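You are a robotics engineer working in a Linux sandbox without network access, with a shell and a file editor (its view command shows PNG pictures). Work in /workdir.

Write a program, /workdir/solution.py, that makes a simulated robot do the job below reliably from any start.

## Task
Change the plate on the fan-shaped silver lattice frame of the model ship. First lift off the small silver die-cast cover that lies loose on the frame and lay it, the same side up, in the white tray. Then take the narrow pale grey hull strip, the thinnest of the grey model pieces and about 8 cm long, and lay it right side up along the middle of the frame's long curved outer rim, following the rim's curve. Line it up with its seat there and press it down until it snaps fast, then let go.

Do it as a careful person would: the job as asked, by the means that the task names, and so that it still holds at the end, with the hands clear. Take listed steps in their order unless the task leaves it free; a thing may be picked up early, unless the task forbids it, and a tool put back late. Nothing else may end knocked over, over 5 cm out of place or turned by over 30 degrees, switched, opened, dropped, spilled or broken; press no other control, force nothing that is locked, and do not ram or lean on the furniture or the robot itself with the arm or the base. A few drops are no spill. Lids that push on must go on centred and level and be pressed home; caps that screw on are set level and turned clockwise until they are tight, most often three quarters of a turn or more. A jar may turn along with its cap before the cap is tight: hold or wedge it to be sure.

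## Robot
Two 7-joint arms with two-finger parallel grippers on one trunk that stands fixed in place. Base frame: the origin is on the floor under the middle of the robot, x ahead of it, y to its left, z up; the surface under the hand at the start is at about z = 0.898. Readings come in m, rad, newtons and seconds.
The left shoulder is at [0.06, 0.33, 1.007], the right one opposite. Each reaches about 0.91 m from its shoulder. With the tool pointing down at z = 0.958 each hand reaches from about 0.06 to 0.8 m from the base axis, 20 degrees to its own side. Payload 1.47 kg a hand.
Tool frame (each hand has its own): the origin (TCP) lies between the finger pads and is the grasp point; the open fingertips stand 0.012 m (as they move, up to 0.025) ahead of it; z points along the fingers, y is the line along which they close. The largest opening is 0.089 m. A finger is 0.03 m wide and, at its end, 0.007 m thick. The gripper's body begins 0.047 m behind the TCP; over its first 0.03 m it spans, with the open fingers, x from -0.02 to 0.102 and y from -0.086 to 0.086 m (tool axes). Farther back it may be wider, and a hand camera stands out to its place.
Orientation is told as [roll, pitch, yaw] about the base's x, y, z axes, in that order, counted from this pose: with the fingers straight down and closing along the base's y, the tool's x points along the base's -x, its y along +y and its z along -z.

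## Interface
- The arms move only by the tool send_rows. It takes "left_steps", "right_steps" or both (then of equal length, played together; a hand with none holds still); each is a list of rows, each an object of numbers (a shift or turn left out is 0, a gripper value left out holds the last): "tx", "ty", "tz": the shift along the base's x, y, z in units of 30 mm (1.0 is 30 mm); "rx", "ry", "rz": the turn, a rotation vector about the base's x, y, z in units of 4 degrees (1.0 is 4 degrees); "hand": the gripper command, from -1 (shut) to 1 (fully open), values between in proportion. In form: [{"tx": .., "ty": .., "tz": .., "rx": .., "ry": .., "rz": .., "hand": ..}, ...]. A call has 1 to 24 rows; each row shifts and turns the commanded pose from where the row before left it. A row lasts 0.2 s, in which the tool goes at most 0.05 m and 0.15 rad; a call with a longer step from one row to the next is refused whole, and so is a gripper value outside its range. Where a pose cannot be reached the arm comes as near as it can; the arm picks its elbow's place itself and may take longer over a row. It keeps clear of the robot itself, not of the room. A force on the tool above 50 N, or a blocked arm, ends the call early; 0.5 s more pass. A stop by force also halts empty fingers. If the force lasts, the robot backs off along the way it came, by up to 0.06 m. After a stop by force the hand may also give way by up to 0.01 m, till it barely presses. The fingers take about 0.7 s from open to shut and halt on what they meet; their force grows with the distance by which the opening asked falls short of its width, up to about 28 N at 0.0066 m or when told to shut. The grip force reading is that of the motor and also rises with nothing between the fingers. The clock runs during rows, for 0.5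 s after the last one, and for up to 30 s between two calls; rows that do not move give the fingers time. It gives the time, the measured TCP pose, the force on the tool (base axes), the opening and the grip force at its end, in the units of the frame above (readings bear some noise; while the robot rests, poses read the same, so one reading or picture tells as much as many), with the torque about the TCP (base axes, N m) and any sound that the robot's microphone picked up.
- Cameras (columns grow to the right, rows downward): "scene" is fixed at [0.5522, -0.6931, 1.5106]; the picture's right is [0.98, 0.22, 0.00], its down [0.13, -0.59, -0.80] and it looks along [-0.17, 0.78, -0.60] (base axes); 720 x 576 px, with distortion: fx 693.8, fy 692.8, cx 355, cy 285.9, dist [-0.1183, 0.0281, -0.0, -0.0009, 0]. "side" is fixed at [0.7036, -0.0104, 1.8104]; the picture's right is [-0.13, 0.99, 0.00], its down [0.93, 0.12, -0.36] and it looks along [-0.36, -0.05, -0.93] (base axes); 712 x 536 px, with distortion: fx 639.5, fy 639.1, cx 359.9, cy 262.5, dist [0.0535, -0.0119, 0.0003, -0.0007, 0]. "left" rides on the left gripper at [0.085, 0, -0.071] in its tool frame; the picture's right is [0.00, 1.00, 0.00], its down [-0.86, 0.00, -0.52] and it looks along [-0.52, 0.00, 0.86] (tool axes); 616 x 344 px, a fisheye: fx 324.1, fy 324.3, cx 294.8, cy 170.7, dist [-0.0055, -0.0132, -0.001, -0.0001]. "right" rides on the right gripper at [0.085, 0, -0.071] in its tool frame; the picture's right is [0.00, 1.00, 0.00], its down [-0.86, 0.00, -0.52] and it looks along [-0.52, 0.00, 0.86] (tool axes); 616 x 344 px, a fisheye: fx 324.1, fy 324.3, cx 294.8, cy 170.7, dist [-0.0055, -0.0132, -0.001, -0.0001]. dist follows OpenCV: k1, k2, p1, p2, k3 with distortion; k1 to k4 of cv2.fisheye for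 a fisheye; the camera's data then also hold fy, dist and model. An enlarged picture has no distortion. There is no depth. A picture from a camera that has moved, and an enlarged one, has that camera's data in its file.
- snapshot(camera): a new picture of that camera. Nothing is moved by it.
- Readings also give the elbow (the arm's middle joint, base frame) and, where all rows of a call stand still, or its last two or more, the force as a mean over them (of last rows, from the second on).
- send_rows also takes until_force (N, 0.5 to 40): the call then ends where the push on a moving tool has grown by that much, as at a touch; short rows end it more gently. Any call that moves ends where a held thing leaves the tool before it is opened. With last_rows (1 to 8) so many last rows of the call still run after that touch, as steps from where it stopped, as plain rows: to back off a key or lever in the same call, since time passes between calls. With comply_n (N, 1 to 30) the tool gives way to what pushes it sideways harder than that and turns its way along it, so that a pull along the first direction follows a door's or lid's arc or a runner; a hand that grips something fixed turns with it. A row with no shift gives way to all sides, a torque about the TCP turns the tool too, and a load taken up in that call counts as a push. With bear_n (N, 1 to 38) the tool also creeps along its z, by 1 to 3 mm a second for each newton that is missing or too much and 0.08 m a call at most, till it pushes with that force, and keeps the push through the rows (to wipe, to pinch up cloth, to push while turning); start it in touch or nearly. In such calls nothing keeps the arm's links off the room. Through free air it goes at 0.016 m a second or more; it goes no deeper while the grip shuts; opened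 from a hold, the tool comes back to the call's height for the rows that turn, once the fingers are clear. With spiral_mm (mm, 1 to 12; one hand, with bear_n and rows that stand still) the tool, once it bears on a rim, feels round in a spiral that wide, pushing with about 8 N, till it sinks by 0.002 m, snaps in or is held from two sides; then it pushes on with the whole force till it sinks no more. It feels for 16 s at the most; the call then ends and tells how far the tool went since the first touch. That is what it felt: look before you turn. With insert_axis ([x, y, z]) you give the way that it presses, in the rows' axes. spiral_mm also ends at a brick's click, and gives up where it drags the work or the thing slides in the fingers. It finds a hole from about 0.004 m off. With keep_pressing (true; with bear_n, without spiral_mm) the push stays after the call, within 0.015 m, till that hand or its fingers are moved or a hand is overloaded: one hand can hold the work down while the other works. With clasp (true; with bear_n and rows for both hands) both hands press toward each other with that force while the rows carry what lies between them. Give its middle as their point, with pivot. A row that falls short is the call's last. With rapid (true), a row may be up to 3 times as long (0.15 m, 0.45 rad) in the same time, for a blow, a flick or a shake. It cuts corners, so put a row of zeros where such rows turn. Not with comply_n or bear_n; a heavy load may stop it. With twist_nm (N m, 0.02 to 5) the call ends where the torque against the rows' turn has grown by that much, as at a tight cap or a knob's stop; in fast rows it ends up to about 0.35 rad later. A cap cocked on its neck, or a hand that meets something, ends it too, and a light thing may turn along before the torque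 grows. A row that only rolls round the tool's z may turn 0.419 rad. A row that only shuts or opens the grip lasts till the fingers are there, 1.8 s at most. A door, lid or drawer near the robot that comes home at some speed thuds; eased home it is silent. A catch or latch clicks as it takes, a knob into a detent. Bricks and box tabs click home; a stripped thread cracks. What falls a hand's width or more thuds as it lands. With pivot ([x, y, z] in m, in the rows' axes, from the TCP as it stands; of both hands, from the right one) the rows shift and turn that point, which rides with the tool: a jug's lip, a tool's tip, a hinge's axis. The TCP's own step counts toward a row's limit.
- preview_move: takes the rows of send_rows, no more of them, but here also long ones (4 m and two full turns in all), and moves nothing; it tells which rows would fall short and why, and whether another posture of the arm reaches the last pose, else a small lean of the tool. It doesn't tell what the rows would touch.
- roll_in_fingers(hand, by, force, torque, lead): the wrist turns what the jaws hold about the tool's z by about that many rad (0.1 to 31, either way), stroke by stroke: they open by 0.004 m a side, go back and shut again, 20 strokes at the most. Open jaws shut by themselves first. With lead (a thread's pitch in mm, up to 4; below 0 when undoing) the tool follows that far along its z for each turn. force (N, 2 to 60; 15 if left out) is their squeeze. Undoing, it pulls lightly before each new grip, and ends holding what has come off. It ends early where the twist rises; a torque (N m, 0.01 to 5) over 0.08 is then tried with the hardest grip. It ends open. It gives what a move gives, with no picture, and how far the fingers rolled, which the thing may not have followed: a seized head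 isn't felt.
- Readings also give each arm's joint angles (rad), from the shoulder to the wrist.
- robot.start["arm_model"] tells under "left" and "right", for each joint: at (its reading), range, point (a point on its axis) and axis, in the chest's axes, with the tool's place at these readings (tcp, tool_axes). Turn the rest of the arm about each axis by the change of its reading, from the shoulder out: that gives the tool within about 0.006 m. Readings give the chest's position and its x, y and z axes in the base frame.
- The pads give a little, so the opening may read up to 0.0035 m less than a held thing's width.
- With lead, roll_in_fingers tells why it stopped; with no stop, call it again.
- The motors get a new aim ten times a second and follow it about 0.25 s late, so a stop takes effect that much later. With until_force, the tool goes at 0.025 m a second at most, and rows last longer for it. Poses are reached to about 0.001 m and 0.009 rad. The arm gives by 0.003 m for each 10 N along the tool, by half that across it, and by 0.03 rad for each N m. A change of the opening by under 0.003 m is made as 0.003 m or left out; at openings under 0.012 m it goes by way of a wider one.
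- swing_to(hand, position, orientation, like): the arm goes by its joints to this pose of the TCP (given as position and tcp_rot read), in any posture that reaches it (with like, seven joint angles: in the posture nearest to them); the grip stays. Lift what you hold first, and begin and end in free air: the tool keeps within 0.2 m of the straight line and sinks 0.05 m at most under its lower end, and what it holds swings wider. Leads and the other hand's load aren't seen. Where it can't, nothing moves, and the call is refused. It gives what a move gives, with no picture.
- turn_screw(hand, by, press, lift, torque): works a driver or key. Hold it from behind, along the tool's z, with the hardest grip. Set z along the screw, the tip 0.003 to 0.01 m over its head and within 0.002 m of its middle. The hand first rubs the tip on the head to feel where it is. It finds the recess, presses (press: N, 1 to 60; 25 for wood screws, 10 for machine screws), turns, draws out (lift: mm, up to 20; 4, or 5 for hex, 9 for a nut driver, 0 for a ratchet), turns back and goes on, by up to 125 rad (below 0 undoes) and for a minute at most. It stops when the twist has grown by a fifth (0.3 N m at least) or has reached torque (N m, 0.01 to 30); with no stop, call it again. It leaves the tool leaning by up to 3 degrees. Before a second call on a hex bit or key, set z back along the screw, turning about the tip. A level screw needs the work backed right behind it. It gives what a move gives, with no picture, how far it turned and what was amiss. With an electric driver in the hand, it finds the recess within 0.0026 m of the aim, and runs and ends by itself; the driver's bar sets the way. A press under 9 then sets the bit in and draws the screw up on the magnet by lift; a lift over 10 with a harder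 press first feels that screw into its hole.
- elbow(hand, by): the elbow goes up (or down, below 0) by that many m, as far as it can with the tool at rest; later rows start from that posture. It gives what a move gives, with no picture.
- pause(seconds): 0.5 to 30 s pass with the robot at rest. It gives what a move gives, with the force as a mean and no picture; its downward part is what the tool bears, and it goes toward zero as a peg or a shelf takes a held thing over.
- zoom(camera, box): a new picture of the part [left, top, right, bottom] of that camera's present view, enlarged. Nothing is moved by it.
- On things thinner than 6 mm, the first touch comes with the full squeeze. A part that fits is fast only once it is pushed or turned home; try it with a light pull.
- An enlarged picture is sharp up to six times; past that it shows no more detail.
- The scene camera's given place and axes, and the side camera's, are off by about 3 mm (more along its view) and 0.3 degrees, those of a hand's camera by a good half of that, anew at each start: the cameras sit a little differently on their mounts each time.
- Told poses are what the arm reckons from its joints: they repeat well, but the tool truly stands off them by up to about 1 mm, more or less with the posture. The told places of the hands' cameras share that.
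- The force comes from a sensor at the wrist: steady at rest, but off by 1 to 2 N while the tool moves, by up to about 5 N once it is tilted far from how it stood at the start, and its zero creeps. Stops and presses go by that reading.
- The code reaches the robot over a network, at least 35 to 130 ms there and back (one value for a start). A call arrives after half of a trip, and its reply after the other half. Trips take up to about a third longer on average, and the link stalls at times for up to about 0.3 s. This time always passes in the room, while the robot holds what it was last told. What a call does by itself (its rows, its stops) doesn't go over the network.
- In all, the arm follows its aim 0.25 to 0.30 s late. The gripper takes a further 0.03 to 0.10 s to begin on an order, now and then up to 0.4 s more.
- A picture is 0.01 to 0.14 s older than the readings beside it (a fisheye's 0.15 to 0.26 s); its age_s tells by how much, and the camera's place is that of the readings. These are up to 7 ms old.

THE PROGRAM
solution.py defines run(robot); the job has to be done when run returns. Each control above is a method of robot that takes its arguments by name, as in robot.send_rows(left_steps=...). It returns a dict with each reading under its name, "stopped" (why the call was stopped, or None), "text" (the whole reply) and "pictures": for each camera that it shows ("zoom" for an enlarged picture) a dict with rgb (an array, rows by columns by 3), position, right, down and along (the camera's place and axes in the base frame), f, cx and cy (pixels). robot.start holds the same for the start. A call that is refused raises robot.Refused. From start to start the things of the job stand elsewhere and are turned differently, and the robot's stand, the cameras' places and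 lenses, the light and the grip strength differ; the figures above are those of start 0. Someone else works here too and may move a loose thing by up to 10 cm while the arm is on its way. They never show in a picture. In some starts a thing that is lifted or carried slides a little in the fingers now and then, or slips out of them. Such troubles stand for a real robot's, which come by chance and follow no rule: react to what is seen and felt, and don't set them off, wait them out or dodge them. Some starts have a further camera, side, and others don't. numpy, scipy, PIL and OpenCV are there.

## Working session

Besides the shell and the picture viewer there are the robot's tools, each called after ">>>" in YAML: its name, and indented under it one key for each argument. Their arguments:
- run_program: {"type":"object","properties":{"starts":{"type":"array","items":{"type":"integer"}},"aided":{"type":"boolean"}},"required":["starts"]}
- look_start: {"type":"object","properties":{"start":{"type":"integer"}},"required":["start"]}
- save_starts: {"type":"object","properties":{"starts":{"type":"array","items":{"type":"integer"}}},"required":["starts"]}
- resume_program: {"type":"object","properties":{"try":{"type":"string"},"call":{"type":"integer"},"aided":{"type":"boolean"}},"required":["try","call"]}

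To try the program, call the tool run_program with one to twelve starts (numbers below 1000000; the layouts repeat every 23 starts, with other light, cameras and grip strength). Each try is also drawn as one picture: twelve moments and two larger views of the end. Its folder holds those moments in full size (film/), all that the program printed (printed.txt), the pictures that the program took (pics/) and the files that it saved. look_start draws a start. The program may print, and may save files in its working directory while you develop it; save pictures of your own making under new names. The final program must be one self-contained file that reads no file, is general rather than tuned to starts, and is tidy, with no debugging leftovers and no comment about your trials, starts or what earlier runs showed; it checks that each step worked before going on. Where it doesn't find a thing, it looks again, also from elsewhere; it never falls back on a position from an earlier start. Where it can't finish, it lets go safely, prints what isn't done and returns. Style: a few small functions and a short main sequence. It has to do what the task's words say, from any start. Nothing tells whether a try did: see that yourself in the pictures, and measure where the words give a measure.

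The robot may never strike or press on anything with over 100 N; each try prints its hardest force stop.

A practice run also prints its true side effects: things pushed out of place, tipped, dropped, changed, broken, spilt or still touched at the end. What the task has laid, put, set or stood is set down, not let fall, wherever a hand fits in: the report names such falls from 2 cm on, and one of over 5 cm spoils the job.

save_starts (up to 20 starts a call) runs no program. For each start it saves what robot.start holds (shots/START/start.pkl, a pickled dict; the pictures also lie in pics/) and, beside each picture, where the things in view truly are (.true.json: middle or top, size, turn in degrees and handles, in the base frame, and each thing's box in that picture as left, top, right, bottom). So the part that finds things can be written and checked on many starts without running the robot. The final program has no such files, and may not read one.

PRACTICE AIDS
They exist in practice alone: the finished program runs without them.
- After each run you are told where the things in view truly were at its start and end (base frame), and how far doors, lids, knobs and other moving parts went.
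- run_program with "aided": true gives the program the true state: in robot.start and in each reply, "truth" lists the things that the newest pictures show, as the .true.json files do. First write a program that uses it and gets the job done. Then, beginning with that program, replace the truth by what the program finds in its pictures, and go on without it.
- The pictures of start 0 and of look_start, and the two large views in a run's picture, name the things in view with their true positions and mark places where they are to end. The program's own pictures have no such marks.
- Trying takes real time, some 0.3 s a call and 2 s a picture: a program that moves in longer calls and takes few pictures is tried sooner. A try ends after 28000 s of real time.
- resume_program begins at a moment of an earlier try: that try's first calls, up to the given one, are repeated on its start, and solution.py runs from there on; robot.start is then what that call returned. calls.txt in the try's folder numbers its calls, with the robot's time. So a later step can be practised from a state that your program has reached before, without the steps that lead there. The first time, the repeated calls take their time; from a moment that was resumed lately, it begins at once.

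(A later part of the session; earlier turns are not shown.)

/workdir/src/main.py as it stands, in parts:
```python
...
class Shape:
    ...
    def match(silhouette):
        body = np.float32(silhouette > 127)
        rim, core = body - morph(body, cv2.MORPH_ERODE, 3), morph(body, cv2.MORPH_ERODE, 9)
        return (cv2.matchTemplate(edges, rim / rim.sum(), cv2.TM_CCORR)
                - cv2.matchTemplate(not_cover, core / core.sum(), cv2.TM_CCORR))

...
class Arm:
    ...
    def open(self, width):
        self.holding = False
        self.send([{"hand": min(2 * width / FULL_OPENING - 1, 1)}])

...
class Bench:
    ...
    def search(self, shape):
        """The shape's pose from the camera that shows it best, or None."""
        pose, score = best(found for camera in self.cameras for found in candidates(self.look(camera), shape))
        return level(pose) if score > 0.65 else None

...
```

```bash
cd /workdir; md5sum solution.py; python3 dev/rounds.py 082_start95 082_start1 082_start22 082_start79 082_start72 082_start30 082_start7 | cut -c1-260; grep -n -E 'STOP' runs/082_start95/log.txt runs/082_start1/log.txt | grep -v 'STOP the force on t *$' | grep -v 'STOP the force on t {' | cut -c1-260
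```

```text
ae5d43cf14365b61dd7e3c86d5031df1  solution.py
082_start95 
51 R (449,148,1|-90,0) z-0 op9.5 LOST 4s 
73 R (458,90,1|-89,178) z-0 op9.2 LOST 8s 
95 R (450,4,9|131,168) z-1 op8.8 11s 
116 R (453,129,1|92,178) z-0 op9.2 10s 
130 LP (448,-15,10|113,166) z3 op8.5 10s 
152 R (450,124,1|-93,0) z-0 op9.5 11s STOP@173 
196 R (565,-102,12|-90,0) z-0 op10.1 12s Not done: snapping the strip onto the rim (the strip is nowhere to be seen). 
end (450,126,12|-90,0)
082_start1 LOST 
67 L (449,198,1|-90,0) z-0 op9.5 LOST 4s 
88 L (471,128,1|-87,178) z-0 op8.5 12s 
103 LP (456,28,11|117,175) z5 op8.2 LOST 9s 
125 L (430,252,1|137,0) z-1 op9.5 LOST 2s 
145 L (429,250,1|140,178) z-0 op9.2 LOST 4s 
166 L (428,207,1|151,0) z-0 op9.5 LOST 9s 
193 L (556,-55,9|-93,12) z10 op5.4 EMPTY 1s drag 
229 L (548,-54,9|-90,12) z10 op6.5 EMPTY LOST 1s drag 
265 L (555,-54,9|-95,12) z10 op5.4 EMPTY 1s drag 
301 L (552,-55,9|-94,12) z10 op5.4 EMPTY 1s drag 
337 L (553,-55,9|-91,12) z10 op5.4 EMPTY 1s drag 
374 L (560,-58,9|-92,12) z10 op6.5 EMPTY 1s STOP@394 drag 
410 L (562,-58,10|-90,8) z11 op5.4 EMPTY LOST 1s drag 
446 L (564,-58,10|-91,1) z10 op7.5 1s drag 
482 L (557,-56,10|-63,16) z11 op6.5 EMPTY 2s drag 
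519 L (561,-53,9|-70,21) z8 op9.2 
524 L (460,223,2|-94,15) z2 op9.9 EMPTY 5s 
543 L (462,223,1|-95,0) z-0 op9.5 12s snap 
end (567,-60,11|-91,0)
082_start22 LOST LOST LOST 
132 R (449,148,1|-90,0) z0 op9.5 LOST 5s 
153 R (454,29,1|-81,0) z0 op9.5 11s snap 
end (526,-209,11|-90,0)
082_start79 LOST 
70 L (399,198,1|-90,0) z-0 op9.6 12s snap 
end (513,-52,11|-90,0)
082_start72 
53 R (449,148,1|-90,0) z-0 op9.5 12s snap 
end (565,-102,11|-90,0)
082_start30 
45 R (349,98,1|-90,0) z-0 op9.6 12s snap 
end (374,-152,11|-90,0)
082_start7 
51 R (349,98,1|-90,0) z-0 op9.6 11s snap 
end (373,-152,11|-90,0)
runs/082_start95/log.txt:102: 53  84.8 R send<follow n=14  p=[477.1, 67.1, 942.4] rot=[0.0, 0.2, -90.1] F=[0.3, -0.7, 0.2] op=6.8 g=0 STOP the held thing left the tool; the commanded pose is now the measured one 
runs/082_start95/log.txt:139: 75 115.3 R send<follow n=20  p=[453.6, -19.5, 940.6] rot=[-0.1, -0.1, 112.4] F=[0.1, -0.4, 0.3] op=6.5 g=0 STOP the held thing left the tool; the commanded pose is now the measured one 
runs/082_start95/log.txt:304:173 264.9 R send<work_in n=3 {'bear_n': 12} p=[563.7, -94.7, 935.4] rot=[0.9, 0.1, -88.5] F=[0.2, -0.8, 2.1] op=0.0 g=23 STOP the force on the tool passed its limit at 50 N (the readings are from after the stop); the commanded pose
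runs/082_start1/log.txt:32: 15  26.8 R send<follow n=12  p=[566.1, -38.3, 949.9] rot=[0.0, 0.0, -37.2] F=[-0.3, 0.0, -0.3] op=18.4 g=0 STOP the held thing left the tool; the commanded pose is now the measured one 
runs/082_start1/log.txt:124: 69 101.9 L send<follow n=14  p=[483.2, 94.8, 941.6] rot=[0.2, -0.4, 89.5] F=[-0.2, -0.2, -0.8] op=5.4 g=0 STOP the held thing left the tool; the commanded pose is now the measured one 
runs/082_start1/log.txt:183:106 168.2 L send<follow n=24  p=[456.4, 190.8, 957.2] rot=[0.2, -42.2, 88.6] F=[-0.6, -0.9, -0.5] op=6.1 g=0 STOP the held thing left the tool; the commanded pose is now the measured one 
runs/082_start1/log.txt:215:126 194.3 L send<follow n=5  p=[430.9, 250.2, 936.8] rot=[0.0, 0.1, 137.1] F=[0.2, 0.5, 0.1] op=5.4 g=0 STOP the held thing left the tool; the commanded pose is now the measured one 
runs/082_start1/log.txt:249:147 220.3 L send<follow n=12  p=[445.8, 114.8, 940.3] rot=[-0.2, -0.3, 122.8] F=[-0.2, -0.3, -0.5] op=6.8 g=0 STOP the held thing left the tool; the commanded pose is now the measured one 
runs/082_start1/log.txt:294:173 251.8 L send<follow n=4  p=[567.5, -52.9, 939.7] rot=[-0.4, 0.0, -90.1] F=[0.2, 0.5, -0.1] op=6.5 g=0 STOP the held thing left the tool; the commanded pose is now the measured one 
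runs/082_start1/log.txt:405:229 321.8 L send<open n=1  p=[548.6, -67.4, 933.4] rot=[0.3, 0.0, -90.0] F=[-0.6, 0.9, 2.9] op=6.5 g=0 STOP the held thing left the tool; the commanded pose is now the measured one 
runs/082_start1/log.txt:759:394 540.2 L send<drag n=15 {'bear_n': 6} p=[556.4, -51.9, 933.6] rot=[0.4, -0.3, -91.9] F=[0.2, 0.1, 1.6] op=0.0 g=23 STOP the force on the tool passed its limit at 50 N (the readings are from after the stop); the commanded pose is 
runs/082_start1/log.txt:795:410 561.3 L send<open n=1  p=[562.7, -71.8, 934.1] rot=[0.0, 0.4, -90.0] F=[-0.2, 0.4, 2.8] op=5.4 g=0 STOP the held thing left the tool; the commanded pose is now the measured one 
runs/082_start1/log.txt:1037:523 721.4 L send<touch_down n=14 {'until_force': 2.5} p=[454.7, 202.0, 927.2] rot=[0.1, -0.1, -90.1] F=[1.7, 0.0, 0.8] op=0.7 g=0 STOP the force on the tool passed its limit at 50 N (the readings are from after the stop); the comma
```

```bash
cd /workdir; grep -n -E 'TRUE metal' runs/082_start95/log.txt | head -20
```

```text
3:      TRUE metal ship frame ([0.48, -0.1, 0.903], -90.0, 0)
305:      TRUE metal ship frame ([0.479, -0.1, 0.903], -90.0, 0)
349:      TRUE metal ship frame ([0.476, -0.1, 0.903], -90.0, 0)
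352:      TRUE metal ship frame ([0.475, -0.092, 0.913], -95.0, 6)
355:      TRUE metal ship frame ([0.363, 0.137, 0.909], -96.0, 6)
358:      TRUE metal ship frame ([0.363, 0.137, 0.903], -96.0, 0)
```

```bash
cd /workdir; sed -n '268,400p' runs/082_start95/log.txt | cut -c1-215
```

```text
149 236.0 R send<touch_down n=24 {'until_force': 2.5} p=[449.3, 130.8, 922.7] rot=[-0.4, 0.1, -93.2] F=[0.9, -0.8, 0.5] op=24.5 g=0 STOP the force on t 
150 237.3 R send<touch_down n=10 {'until_force': 2.5} p=[449.4, 130.9, 922.7] rot=[-0.4, 0.1, -93.2] F=[0.4, -0.8, 0.7] op=24.5 g=0 STOP the force on t 
151 238.1 R send<pick_strip n=1  p=[449.5, 130.9, 922.7] rot=[-0.3, 0.2, -93.2] F=[0.1, -1.2, 1.8] op=24.5 g=0  
152 239.2 R send<open n=1  p=[449.1, 130.0, 922.6] rot=[-0.2, 0.1, -92.9] F=[0.9, -0.3, 0.8] op=9.5 g=18  
      TRUE narrow hull strip ([0.449, 0.123, 0.899], -94.0, 0)
153 240.8 R send<follow n=5  p=[449.8, 130.4, 941.4] rot=[-0.2, 0.1, -92.9] F=[0.9, -0.6, -0.4] op=9.5 g=18  
      TRUE narrow hull strip ([0.45, 0.124, 0.918], -94.0, 0)
154 244.0 R send<follow n=13  p=[535.1, -100.5, 941.7] rot=[0.1, -0.1, -89.9] F=[0.8, -0.6, -0.1] op=9.5 g=18  
      TRUE narrow hull strip ([0.536, -0.107, 0.918], -91.0, 0)
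155 snapshot {'camera': 'right'}
      TRUE narrow hull strip ([0.536, -0.108, 0.918], -91.0, 0)
      fit frame (571.7 -101.8 909.5 | 0.00 0.00 0.10) -> (569.7 -96.3 906.4 | -0.02 -0.03 -0.02) 0.58
156 zoom {'camera': 'right', 'box': [171, 172, 431, 302]}
      fit seat (567.2 -94.4 907.9 | 0.00 0.00 -0.02) -> (567.1 -96.3 906.9 | 0.00 -0.00 0.30) 1.00
      fit strip (537.6 -99.7 918.3 | -0.23 -0.34 -0.12) -> (537.2 -102.4 918.3 | -0.23 -0.34 -0.85) 0.64
157 245.8 R send<follow n=4  p=[565.3, -94.8, 938.8] rot=[-0.2, 0.3, -88.5] F=[0.4, -0.7, 0.5] op=9.5 g=18  
      TRUE narrow hull strip ([0.566, -0.101, 0.915], -89.0, 0)
158 248.3 R send<touch_down n=11 {'until_force': 2.5} p=[565.4, -94.8, 933.3] rot=[-0.1, 0.2, -88.5] F=[0.5, -0.9, 1.3] op=9.5 g=18 STOP the force on t 
      TRUE narrow hull strip ([0.566, -0.101, 0.91], -89.0, 0)
159 249.6 R send<touch_down n=6 {'until_force': 2.5} p=[565.4, -94.8, 933.3] rot=[-0.1, 0.2, -88.5] F=[0.5, -1.1, 0.9] op=9.5 g=18 STOP the force on t 
160 250.6 R send<open n=1  p=[565.4, -94.8, 933.3] rot=[-0.2, 0.2, -88.5] F=[0.8, -0.8, 0.4] op=18.7 g=0  
161 252.1 R send<follow n=4  p=[565.4, -94.7, 948.4] rot=[-0.1, 0.2, -88.5] F=[1.3, -0.6, -0.1] op=18.7 g=0  
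162 252.9 R send<follow n=1  p=[564.6, -95.0, 982.6] rot=[-0.2, 0.2, -88.5] F=[0.5, -0.4, 0.2] op=18.7 g=0  
163 snapshot {'camera': 'right'}
      fit frame (569.7 -96.3 906.4 | -0.02 -0.03 -0.02) -> (569.8 -96.2 906.7 | -0.03 -0.03 0.03) 0.67
164 zoom {'camera': 'right', 'box': [180, 110, 419, 230]}
      fit strip (567.3 -94.3 909.7 | -0.03 -0.03 0.03) -> (567.4 -96.1 909.7 | -0.03 -0.03 0.53) 0.97
165 254.2 R send<open n=1  p=[564.8, -95.1, 982.9] rot=[-0.2, 0.2, -88.5] F=[0.7, -0.5, -0.1] op=0.0 g=23  
166 255.5 R send<follow n=3  p=[565.4, -95.0, 939.8] rot=[0.0, -0.2, -88.5] F=[0.7, -0.4, 0.3] op=0.0 g=22  
167 257.6 R send<touch_down n=12 {'until_force': 2.5} p=[565.4, -94.7, 935.4] rot=[0.0, -0.2, -88.5] F=[0.7, -0.6, 0.9] op=0.0 g=23 STOP the force on t 
168 258.9 R send<touch_down n=8 {'until_force': 2.5} p=[565.5, -94.7, 935.4] rot=[0.0, -0.2, -88.5] F=[0.6, -0.9, 1.0] op=0.0 g=23 STOP the force on t 
169 260.1 R send<work_in n=3 {'bear_n': 12} p=[565.5, -94.6, 934.9] rot=[0.5, -0.2, -88.6] F=[-2.3, -2.8, 11.7] op=0.0 g=22  
      TRUE narrow hull strip ([0.566, -0.101, 0.91], -89.0, 1)
170 261.4 R send<work_in n=3 {'bear_n': 12} p=[565.4, -94.7, 934.9] rot=[0.6, -0.2, -88.6] F=[-0.3, -1.7, 10.9] op=0.0 g=22  
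171 262.6 R send<work_in n=3 {'bear_n': 12} p=[565.3, -94.7, 934.9] rot=[0.8, -0.1, -88.5] F=[1.3, -0.8, 11.5] op=0.0 g=22  
172 263.9 R send<work_in n=3 {'bear_n': 12} p=[565.2, -94.8, 935.0] rot=[1.0, 0.0, -88.5] F=[3.3, 0.2, 12.2] op=0.0 g=22  
173 264.9 R send<work_in n=3 {'bear_n': 12} p=[563.7, -94.7, 935.4] rot=[0.9, 0.1, -88.5] F=[0.2, -0.8, 2.1] op=0.0 g=23 STOP the force on the tool passed its limit at 50 N (the readings are from after the stop); th
      TRUE metal ship frame ([0.479, -0.1, 0.903], -90.0, 0)
      TRUE narrow hull strip ([0.565, -0.101, 0.91], -90.0, 0)
174 265.9 R send<follow n=2  p=[563.5, -95.3, 982.0] rot=[0.9, 0.1, -88.5] F=[0.9, -0.6, 0.2] op=0.0 g=23  
      TRUE narrow hull strip ([0.565, -0.102, 0.91], -90.0, 0)
175 267.2 R send<open n=1  p=[563.7, -95.4, 982.3] rot=[0.9, 0.1, -88.5] F=[1.0, -0.3, -0.1] op=23.9 g=0  
176 snapshot {'camera': 'scene'}
177 snapshot {'camera': 'right'}
178 snapshot {'camera': 'left'}
179 snapshot {'camera': 'side'}
      find strip (562.2 -108.1 902.2 | -0.04 0.02 0.25) 0.82 0.62
      findg strip (562.1 -108.7 901.7 | -0.03 0.00 0.18) 0.56 0.30
      find strip (566.1 -95.3 911.6 | -0.03 -0.00 0.59) 0.78 0.50
      findg strip (566.2 -95.8 909.7 | -0.08 -0.00 0.84) 0.57 0.15
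      find strip (576.2 -112.3 902.8 | -0.05 -0.05 0.20) 0.82 0.80
      findg strip (583.0 -146.2 901.1 | -0.03 -0.00 -148.16) 0.43 0.38
180 zoom {'camera': 'scene', 'box': [196, 341, 289, 387]}
      findZ strip (561.9 -107.8 901.4 | -1.12 -1.52 0.89) 0.81 0.76
      findZ UPT (561.5 -112.1 900.5 | 0.46 -0.96 1.88) 0.63 0.49
      find frame (571.4 -101.6 909.6 | -0.19 0.03 0.09) 0.43 0.41
      find frame (568.9 -96.7 905.9 | -0.02 0.03 -0.01) 0.58 0.54
      find frame (569.9 -98.3 907.5 | -0.10 -0.13 0.15) 0.57 0.44
181 277.8 R send<follow n=12  p=[330.7, -449.6, 1168.5] rot=[-0.1, 0.2, 0.2] F=[0.6, -0.8, 0.3] op=23.9 g=0  
182 swing_to right
183 snapshot {'camera': 'scene'}
      find frame (571.4 -101.7 909.6 | -0.25 0.02 0.10) 0.84 0.57
184 snapshot {'camera': 'right'}
      find frame (565.5 -100.2 907.8 | 0.01 -0.03 0.08) 0.83 0.54
185 snapshot {'camera': 'left'}
      find frame (569.9 -98.2 907.5 | -0.10 -0.12 0.16) 0.56 0.44
186 snapshot {'camera': 'side'}
      find frame (566.1 -102.6 904.2 | -0.02 0.04 0.06) 0.90 0.59
187 283.9 R send<open n=1  p=[330.0, -449.3, 1168.3] rot=[-0.1, 0.2, 0.2] F=[0.7, -0.9, 0.0] op=23.9 g=0  
188 286.9 R send<follow n=12  p=[562.2, -108.5, 955.0] rot=[-0.1, -0.1, -89.6] F=[1.2, -1.0, 0.2] op=23.9 g=0  
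189 snapshot {'camera': 'right'}
190 zoom {'camera': 'right', 'box': [165, 128, 425, 258]}
      findZ strip (565.4 -90.7 909.6 | -8.08 0.80 -0.08) 0.76 0.53
      findZ UPT (565.5 -92.4 908.7 | -7.86 0.47 1.41) 0.59 0.46
      fit frame (566.1 -102.6 904.2 | 0.00 0.00 0.06) -> (570.9 -97.4 906.1 | 0.22 -0.21 -0.08) 0.66
191 288.6 R send<open n=1  p=[561.3, -107.8, 955.5] rot=[0.0, 0.0, -89.4] F=[0.7, -0.8, 0.2] op=18.7 g=0  
192 290.1 R send<follow n=4  p=[563.5, -78.0, 943.5] rot=[-0.1, -0.1, -89.8] F=[0.6, -1.0, 0.1] op=18.7 g=0  
193 295.3 R send<touch_down n=24 {'until_force': 2.5} p=[563.8, -78.6, 922.8] rot=[-0.1, -0.1, -89.9] F=[1.0, -0.9, 0.6] op=18.7 g=0 STOP the force on t 
194 296.6 R send<touch_down n=10 {'until_force': 2.5} p=[563.9, -78.6, 922.8] rot=[-0.1, -0.1, -89.8] F=[0.5, -1.2, 0.7] op=18.7 g=0 STOP the force on t 
195 297.4 R send<pick_strip n=1  p=[563.9, -78.6, 922.8] rot=[0.0, -0.1, -89.9] F=[1.3, -2.1, 2.1] op=18.7 g=0  
196 299.2 R send<open n=1  p=[564.0, -78.4, 922.7] rot=[0.3, 0.0, -90.0] F=[1.7, -1.2, 2.8] op=10.1 g=17  
      TRUE metal ship frame ([0.476, -0.1, 0.903], -90.0, 0)
      TRUE narrow hull strip ([0.563, -0.102, 0.91], -93.0, 1)
197 301.4 R send<follow n=5  p=[563.9, -78.2, 940.8] rot=[0.0, -0.1, -89.8] F=[0.7, -1.0, -2.8] op=9.5 g=19  
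      TRUE metal ship frame ([0.475, -0.092, 0.913], -95.0, 6)
      TRUE narrow hull strip ([0.564, -0.102, 0.927], -90.0, 14)
198 304.6 R send<follow n=13  p=[451.4, 149.3, 940.3] rot=[0.1, -0.1, -91.1] F=[0.9, -2.0, -1.9] op=9.5 g=18  
      TRUE metal ship frame ([0.363, 0.137, 0.909], -96.0, 6)
      TRUE narrow hull strip ([0.451, 0.126, 0.925], -92.0, 21)
199 308.7 R send<touch_down n=24 {'until_force': 2.5} p=[451.7, 149.1, 926.1] rot=[-0.1, 0.1, -91.0] F=[0.7, -1.0, -1.4] op=9.2 g=19 STOP the force on t 
      TRUE metal ship frame ([0.363, 0.137, 0.903], -96.0, 0)
      TRUE narrow hull strip ([0.452, 0.126, 0.911], -91.0, 21)
200 310.0 R send<touch_down n=13 {'until_force': 2.5} p=[451.7, 149.0, 926.1] rot=[-0.1, 0.1, -91.0] F=[0.7, -1.2, -1.5] op=9.2 g=19 STOP the force on t 
      TRUE narrow hull strip ([0.452, 0.125, 0.911], -91.0, 21)
201 311.0 R send<open n=1  p=[451.7, 149.0, 926.2] rot=[0.0, 0.1, -91.0] F=[0.8, -0.7, 0.1] op=18.0 g=0  
      TRUE narrow hull strip ([0.45, 0.126, 0.91], -90.0, 0)
202 312.4 R send<follow n=4  p=[451.6, 148.8, 941.2] rot=[0.0, 0.1, -91.0] F=[0.8, -1.0, 0.2] op=18.0 g=0  
203 313.5 R send<follow n=2  p=[451.5, 148.4, 983.2] rot=[0.0, 0.1, -91.0] F=[0.8, -1.1, 0.2] op=18.0 g=0  
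204 snapshot {'camera': 'scene'}
205 snapshot {'camera': 'right'}
206 snapshot {'camera': 'left'}
207 snapshot {'camera': 'side'}
      find strip (446.1 123.0 902.1 | -0.02 0.03 0.36) 0.73 0.55
      findg strip (443.4 119.4 901.7 | 0.01 -0.02 -178.22) 0.45 0.17
      find strip (451.4 132.9 911.0 | -0.04 0.00 0.43) 0.81 0.46
      findg strip (451.3 132.7 910.5 | -0.10 -0.00 0.63) 0.66 0.08
      find strip (457.8 121.9 904.2 | -0.09 -0.04 0.30) 0.74 0.62
      findg strip (459.0 120.8 901.8 | -0.01 -0.01 -0.60) 0.62 0.27
      find strip (449.3 118.5 901.7 | 0.00 0.00 0.68) 0.57 0.56
      findg strip (449.5 118.7 901.6 | -0.00 -0.00 0.80) 0.71 0.23
208 zoom {'camera': 'side', 'box': [234, 247, 324, 293]}
      findZ strip (355.6 19.1 900.6 | 1.14 -31.91 -127.37) 0.51 0.47
      findZ UPT (362.2 14.5 899.9 | -2.45 -32.12 -123.66) 0.53 0.43
      findZg strip (308.9 10.5 901.3 | 1.16 0.04 -179.26) 0.11 0.07
      findZg UPT (308.5 13.4 900.6 | -0.33 -0.41 -178.86) 0.11 0.09
209 zoom {'camera': 'side', 'box': [372, 201, 461, 246]}
      findZ strip (573.5 27.1 901.3 | 0.00 0.00 -96.00) 0.00 0.00
      findZ UPT (570.5 27.1 900.5 | 0.00 0.00 -92.00) 0.00 0.00
      findZg strip (609.1 58.0 901.3 | -0.59 0.01 -10.33) 0.15 0.10
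      findZg UPT (582.1 116.4 900.5 | 0.02 0.08 -95.17) 0.15 0.14
      find strip (363.0 11.5 901.0 | 0.00 -0.04 53.17) 0.57 0.45
      find strip (340.3 32.1 902.5 | 0.01 -0.00 -126.73) 0.56 0.54
      find strip (421.4 8.7 900.4 | 0.01 0.04 -29.74) 0.65 0.62
      find strip (345.3 26.5 900.9 | 0.00 -0.01 -126.94) 0.56 0.56
      findg strip (624.4 -121.4 901.1 | -0.00 0.00 -0.87) 0.40 0.40
210 zoom {'camera': 'left', 'box': [0, 137, 68, 171]}
      findZ strip (379.2 3.0 901.6 | 8.51 9.23 -118.20) 0.49 0.49
      findZ UPT (421.9 8.1 900.4 | -3.49 12.00 -35.03) 0.49 0.47
      findZg strip (446.8 -19.6 901.5 | 2.39 -3.75 11.22) 0.20
      findZg UPT (449.6 -28.5 900.5 | 4.78 -1.67 17.86) 0.18
211 zoom {'camera': 'left', 'box': [0, 94, 72, 131]}
      findZ strip (354.4 20.8 901.4 | 7.75 7.65 -119.08) 0.47 0.44
      findZ UPT (331.6 36.3 900.6 | 7.81 9.09 -117.49) 0.50 0.48
```

```bash
cd /workdir; sed -n '318,372p' runs/082_start1/log.txt | cut -c1-200 | grep -v -E 'snapshot|findg|find strip'; echo ...; sed -n '1015,1045p' runs/082_start1/log.txt | cut -c1-200; ls runs/082_start1/pics | grep -E '^(18[5-9]|19[0-2]).*png'
```

```text
      find frame (572.6 -52.2 905.5 | -0.15 0.23 -1.25) 0.75 0.55
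184 265.3 L send<open n=1  p=[567.7, -52.7, 1018.2] rot=[0.0, -0.1, -90.0] F=[0.2, 0.2, -0.1] op=24.1 g=0  
185 266.4 L send<follow n=2  p=[559.0, -50.6, 956.3] rot=[0.1, 0.3, -92.9] F=[0.4, 0.6, 0.7] op=24.1 g=0  
187 zoom {'camera': 'left', 'box': [164, 132, 424, 262]}
      findZ strip (559.4 -48.8 910.3 | 1.54 2.48 -2.71) 0.81 0.40
      findZ UPT (559.2 -53.5 909.4 | 1.40 -0.52 -0.95) 0.64 0.35
      fit frame (568.4 -58.6 907.2 | 0.00 0.00 -1.24) -> (573.4 -52.5 907.0 | -0.15 0.07 -1.31) 0.69
188 268.0 L send<open n=1  p=[559.0, -50.5, 956.0] rot=[0.1, 0.3, -92.9] F=[0.3, 0.1, 0.1] op=18.7 g=0  
189 269.0 L send<follow n=2  p=[557.0, -64.3, 942.6] rot=[-0.1, -0.1, -92.9] F=[0.3, 0.1, 0.1] op=18.7 g=0  
190 272.1 L send<touch_down n=24 {'until_force': 2.5} p=[556.6, -64.5, 933.3] rot=[-0.1, -0.2, -92.9] F=[-0.6, 0.1, 0.7] op=18.7 g=0 STOP the force on t 
191 273.4 L send<touch_down n=21 {'until_force': 2.5} p=[556.7, -64.6, 933.3] rot=[-0.1, -0.2, -92.9] F=[-0.5, 0.4, 0.7] op=18.7 g=0 STOP the force on t 
192 274.2 L send<pick_strip n=1  p=[556.9, -64.5, 933.3] rot=[0.0, -0.2, -92.9] F=[-0.5, 0.2, 1.8] op=18.7 g=0  
193 275.3 L send<open n=1  p=[555.8, -64.0, 933.0] rot=[0.0, -0.1, -92.9] F=[-1.0, 0.3, 2.1] op=5.4 g=0  
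      TRUE narrow hull strip ([0.558, -0.055, 0.907], -94.0, 12)
194 276.3 L send<open n=1  p=[556.4, -64.5, 933.1] rot=[0.0, -0.1, -92.9] F=[-0.4, 0.3, 1.0] op=13.6 g=0  
195 277.7 L send<follow n=4  p=[556.7, -64.3, 948.1] rot=[0.0, -0.2, -92.9] F=[0.2, 0.0, 0.0] op=13.9 g=0  
196 278.5 L send<follow n=1  p=[556.6, -63.7, 982.4] rot=[-0.1, -0.1, -92.9] F=[0.1, -0.2, -0.7] op=13.9 g=0  
197 279.9 L send<open n=1  p=[556.8, -63.9, 982.8] rot=[0.0, -0.2, -92.9] F=[0.2, 0.1, -0.1] op=88.4 g=0  
198 280.9 L send<follow n=1  p=[556.5, -64.1, 1017.8] rot=[0.1, -0.2, -92.9] F=[-0.1, 0.0, 0.9] op=88.4 g=0  
203 zoom {'camera': 'left', 'box': [196, 65, 405, 169]}
      findZ strip (561.0 -49.9 909.9 | 1.75 0.95 -3.51) 0.74 0.38
      findZ UPT (560.8 -54.2 907.4 | -0.33 -0.42 -1.64) 0.55 0.40
      findZg strip (560.9 -49.2 911.6 | 2.61 0.44 -3.45) 0.98 0.24
      findZg UPT (560.8 -53.7 908.8 | -0.11 -0.35 -1.65) 0.64 0.22
      find frame (577.7 -51.3 910.2 | -0.27 0.03 -1.30) 0.79 0.56
      find frame (568.5 -58.8 907.3 | 0.03 -0.05 -1.24) 0.82 0.58
      find frame (572.8 -52.3 905.3 | -0.14 0.20 -1.23) 0.74 0.52
204 289.5 L send<open n=1  p=[556.6, -63.9, 1017.4] rot=[0.0, -0.2, -92.9] F=[0.0, 0.0, 0.1] op=24.5 g=0  
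205 290.7 L send<follow n=2  p=[560.8, -49.3, 956.8] rot=[-0.2, 0.4, -93.4] F=[0.1, 0.3, 0.1] op=24.5 g=0  
207 zoom {'camera': 'left', 'box': [165, 136, 425, 266]}
      findZ strip (561.4 -48.7 910.3 | 1.61 2.34 -3.41) 0.77 0.39
      findZ UPT (561.2 -53.3 909.4 | 1.00 -0.30 -1.65) 0.59 0.34
      fit frame (568.5 -58.8 907.3 | 0.00 0.00 -1.24) -> (573.5 -51.5 904.8 | -0.03 0.24 -1.19) 0.70
208 292.2 L send<open n=1  p=[561.0, -49.1, 956.9] rot=[-0.2, 0.4, -93.4] F=[0.0, 0.1, 0.0] op=0.0 g=20  
209 293.2 L send<follow n=2  p=[554.8, -48.3, 942.1] rot=[0.1, -0.3, -93.4] F=[0.0, 0.1, 0.3] op=0.0 g=20  
210 296.3 L send<touch_down n=24 {'until_force': 2.5} p=[555.3, -48.6, 933.6] rot=[0.1, -0.3, -93.4] F=[0.3, 0.3, 0.9] op=0.0 g=20 STOP the force on t 
      TRUE narrow hull strip ([0.558, -0.055, 0.908], -94.0, 10)
211 297.6 L send<touch_down n=21 {'until_force': 2.5} p=[555.5, -48.6, 933.6] rot=[0.1, -0.3, -93.4] F=[0.2, 0.4, 0.6] op=0.0 g=20 STOP the force on t 
212 301.2 L send<drag n=15 {'bear_n': 6} p=[539.1, -47.3, 933.2] rot=[0.6, -0.5, -93.3] F=[1.5, 1.0, 6.3] op=0.0 g=20  
      TRUE metal ship frame ([0.48, -0.052, 0.903], -91.0, 0)
      TRUE narrow hull strip ([0.548, -0.054, 0.909], -92.0, 13)
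...
511 699.4 L send<follow n=2  p=[560.3, -46.5, 955.7] rot=[-0.1, 0.2, -69.0] F=[0.4, 0.7, 0.4] op=24.1 g=0  
512 snapshot {'camera': 'left'}
513 zoom {'camera': 'left', 'box': [164, 137, 424, 267]}
      findZ strip (561.8 -44.8 911.1 | -8.69 1.86 19.23) 0.72 0.33
      findZ UPT (563.2 -48.5 910.0 | -6.38 0.55 21.32) 0.55 0.37
      findZg strip (561.7 -44.4 911.6 | -8.55 2.01 19.18) 0.88 0.87
      findZg UPT (563.4 -48.9 910.7 | -5.38 0.38 21.48) 0.68 0.67
      fit frame (567.4 -63.6 907.1 | 0.00 0.00 -2.36) -> (571.9 -57.3 906.0 | -0.31 0.04 -2.46) 0.75
514 701.5 L send<open n=1  p=[560.6, -46.0, 956.0] rot=[0.0, 0.2, -68.9] F=[0.7, 0.8, 0.0] op=18.7 g=0  
515 702.7 L send<follow n=3  p=[568.8, -70.1, 943.7] rot=[0.2, -0.1, -70.8] F=[0.3, 0.6, 0.5] op=18.7 g=0  
516 706.2 L send<touch_down n=24 {'until_force': 2.5} p=[568.9, -71.4, 931.9] rot=[0.2, -0.1, -70.9] F=[0.5, 0.6, 0.9] op=18.7 g=0 STOP the force on t 
      TRUE narrow hull strip ([0.561, -0.053, 0.907], -70.0, 21)
517 707.5 L send<touch_down n=19 {'until_force': 2.5} p=[568.8, -71.4, 931.9] rot=[0.2, -0.1, -70.9] F=[0.7, 0.5, 0.7] op=18.7 g=0 STOP the force on t 
518 708.3 L send<pick_strip n=1  p=[568.8, -71.4, 931.9] rot=[0.2, -0.1, -70.9] F=[0.5, 0.6, 2.1] op=18.7 g=0  
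519 709.4 L send<open n=1  p=[568.7, -70.5, 931.5] rot=[0.1, 0.0, -70.8] F=[0.8, 0.2, 1.0] op=9.2 g=19  
      TRUE narrow hull strip ([0.562, -0.051, 0.907], -72.0, 21)
520 711.0 L send<follow n=5  p=[568.5, -70.8, 950.3] rot=[0.1, -0.1, -70.9] F=[0.6, 0.9, 0.2] op=9.2 g=19  
      TRUE narrow hull strip ([0.562, -0.052, 0.926], -73.0, 19)
521 714.6 L send<follow n=15  p=[456.1, 202.0, 950.4] rot=[0.2, -0.3, -90.2] F=[0.5, 1.1, 0.4] op=9.2 g=18  
      TRUE narrow hull strip ([0.457, 0.222, 0.926], -92.0, 19)
522 720.0 L send<touch_down n=24 {'until_force': 2.5} p=[455.9, 202.4, 926.8] rot=[0.2, -0.2, -90.1] F=[1.2, 0.8, 1.0] op=9.2 g=19  
      TRUE narrow hull strip ([0.456, 0.223, 0.903], -93.0, 14)
523 721.4 L send<touch_down n=14 {'until_force': 2.5} p=[454.7, 202.0, 927.2] rot=[0.1, -0.1, -90.1] F=[1.7, 0.0, 0.8] op=0.7 g=0 STOP the force on the tool passed its limit at 50 N (the readings are 
      TRUE narrow hull strip ([0.46, 0.223, 0.9], -94.0, 15)
524 723.3 L send<open n=1  p=[454.5, 202.5, 925.5] rot=[0.0, 0.0, -90.1] F=[0.6, 1.0, 0.8] op=9.9 g=0  
      TRUE narrow hull strip ([0.462, 0.223, 0.899], -95.0, 4)
525 724.8 L send<follow n=4  p=[455.4, 202.1, 938.9] rot=[0.0, -0.1, -90.1] F=[0.8, 0.6, -0.2] op=10.5 g=0  
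      TRUE narrow hull strip ([0.462, 0.223, 0.899], -95.0, 0)
526 725.8 L send<follow n=1  p=[455.4, 202.2, 941.0] rot=[0.0, -0.1, -90.1] F=[0.9, 0.8, -0.1] op=10.5 g=0  
527 726.8 L send<follow n=2  p=[455.2, 202.7, 982.5] rot=[0.0, 0.0, -90.1] F=[0.7, 1.4, -0.2] op=10.5 g=0  
528 728.2 L send<open n=1  p=[455.3, 202.6, 982.6] rot=[0.0, -0.1, -90.1] F=[0.7, 1.3, -0.2] op=88.7 g=0  
186_left.png
187_zoom.png
```

```bash
cd /workdir; cat > dev/load.py <<'E'
import re,glob,numpy as np
D=[]
for f in sorted(glob.glob('runs/0[678]*/log.txt')):
    L=[l for l in open(f) if re.match(r'\s*\d+ +[\d.]+ [LR] ',l)]
    F=lambda l:float(re.search(r'F=\[.*?, .*?, (.*?)\]',l)[1])
    for i,l in enumerate(L):
        if 'pick_strip' in l and i+2<len(L) and re.search(r'g=1[5-9]|g=2',L[i+2]) and 'follow' in L[i+2]:
            j=i-1
            while 'touch_down' in L[j]: j-=1
            D.append((F(L[i+2])-F(L[j]),F(L[i+2]),F(L[i+2])-F(L[i+1]),f.split('/')[1],l.split()[0]))
A=np.array([d[:3] for d in D]); print(len(D),A.mean(0),A.std(0)); 
for k in range(2): print([(round(d[k],1),)+d[3:] for d in sorted(D,key=lambda d:d[k])[:7]])
E
python3 dev/load.py; grep -h -E 'work_in' runs/0[678]*/log.txt | grep -c snap; grep -l 'passed its limit' runs/*/log.txt; for f in runs/0[678]*/log.txt; do grep -c 'work_in' $f; done | sort -n | uniq -c | tr '\n' ';'
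```

```text
177 [-0.21412429 -0.16836158 -2.0740113 ] [0.3138488  0.35048655 1.09668337]
[(-2.9, '082_start95', '195'), (-0.9, '072_start79', '224'), (-0.8, '062_start32', '44'), (-0.6, '070_start72', '143'), (-0.6, '078_start1', '48'), (-0.6, '078_start27', '189'), (-0.6, '062_start24', '72')]
[(-2.8, '082_start95', '195'), (-0.8, '063_start27', '435'), (-0.8, '082_start103', '70'), (-0.7, '063_start27', '92'), (-0.7, '077_start93', '80'), (-0.7, '078_start103', '51'), (-0.7, '078_start27', '111')]
68
runs/039_start0/log.txt
runs/051_start51/log.txt
runs/052_start53/log.txt
runs/082_start1/log.txt
runs/082_start95/log.txt
     12 0;     19 1;      4 2;      5 3;     17 4;     15 5;      3 6;      2 8;      1 10;      2 11;      1 12;      1 27;
```

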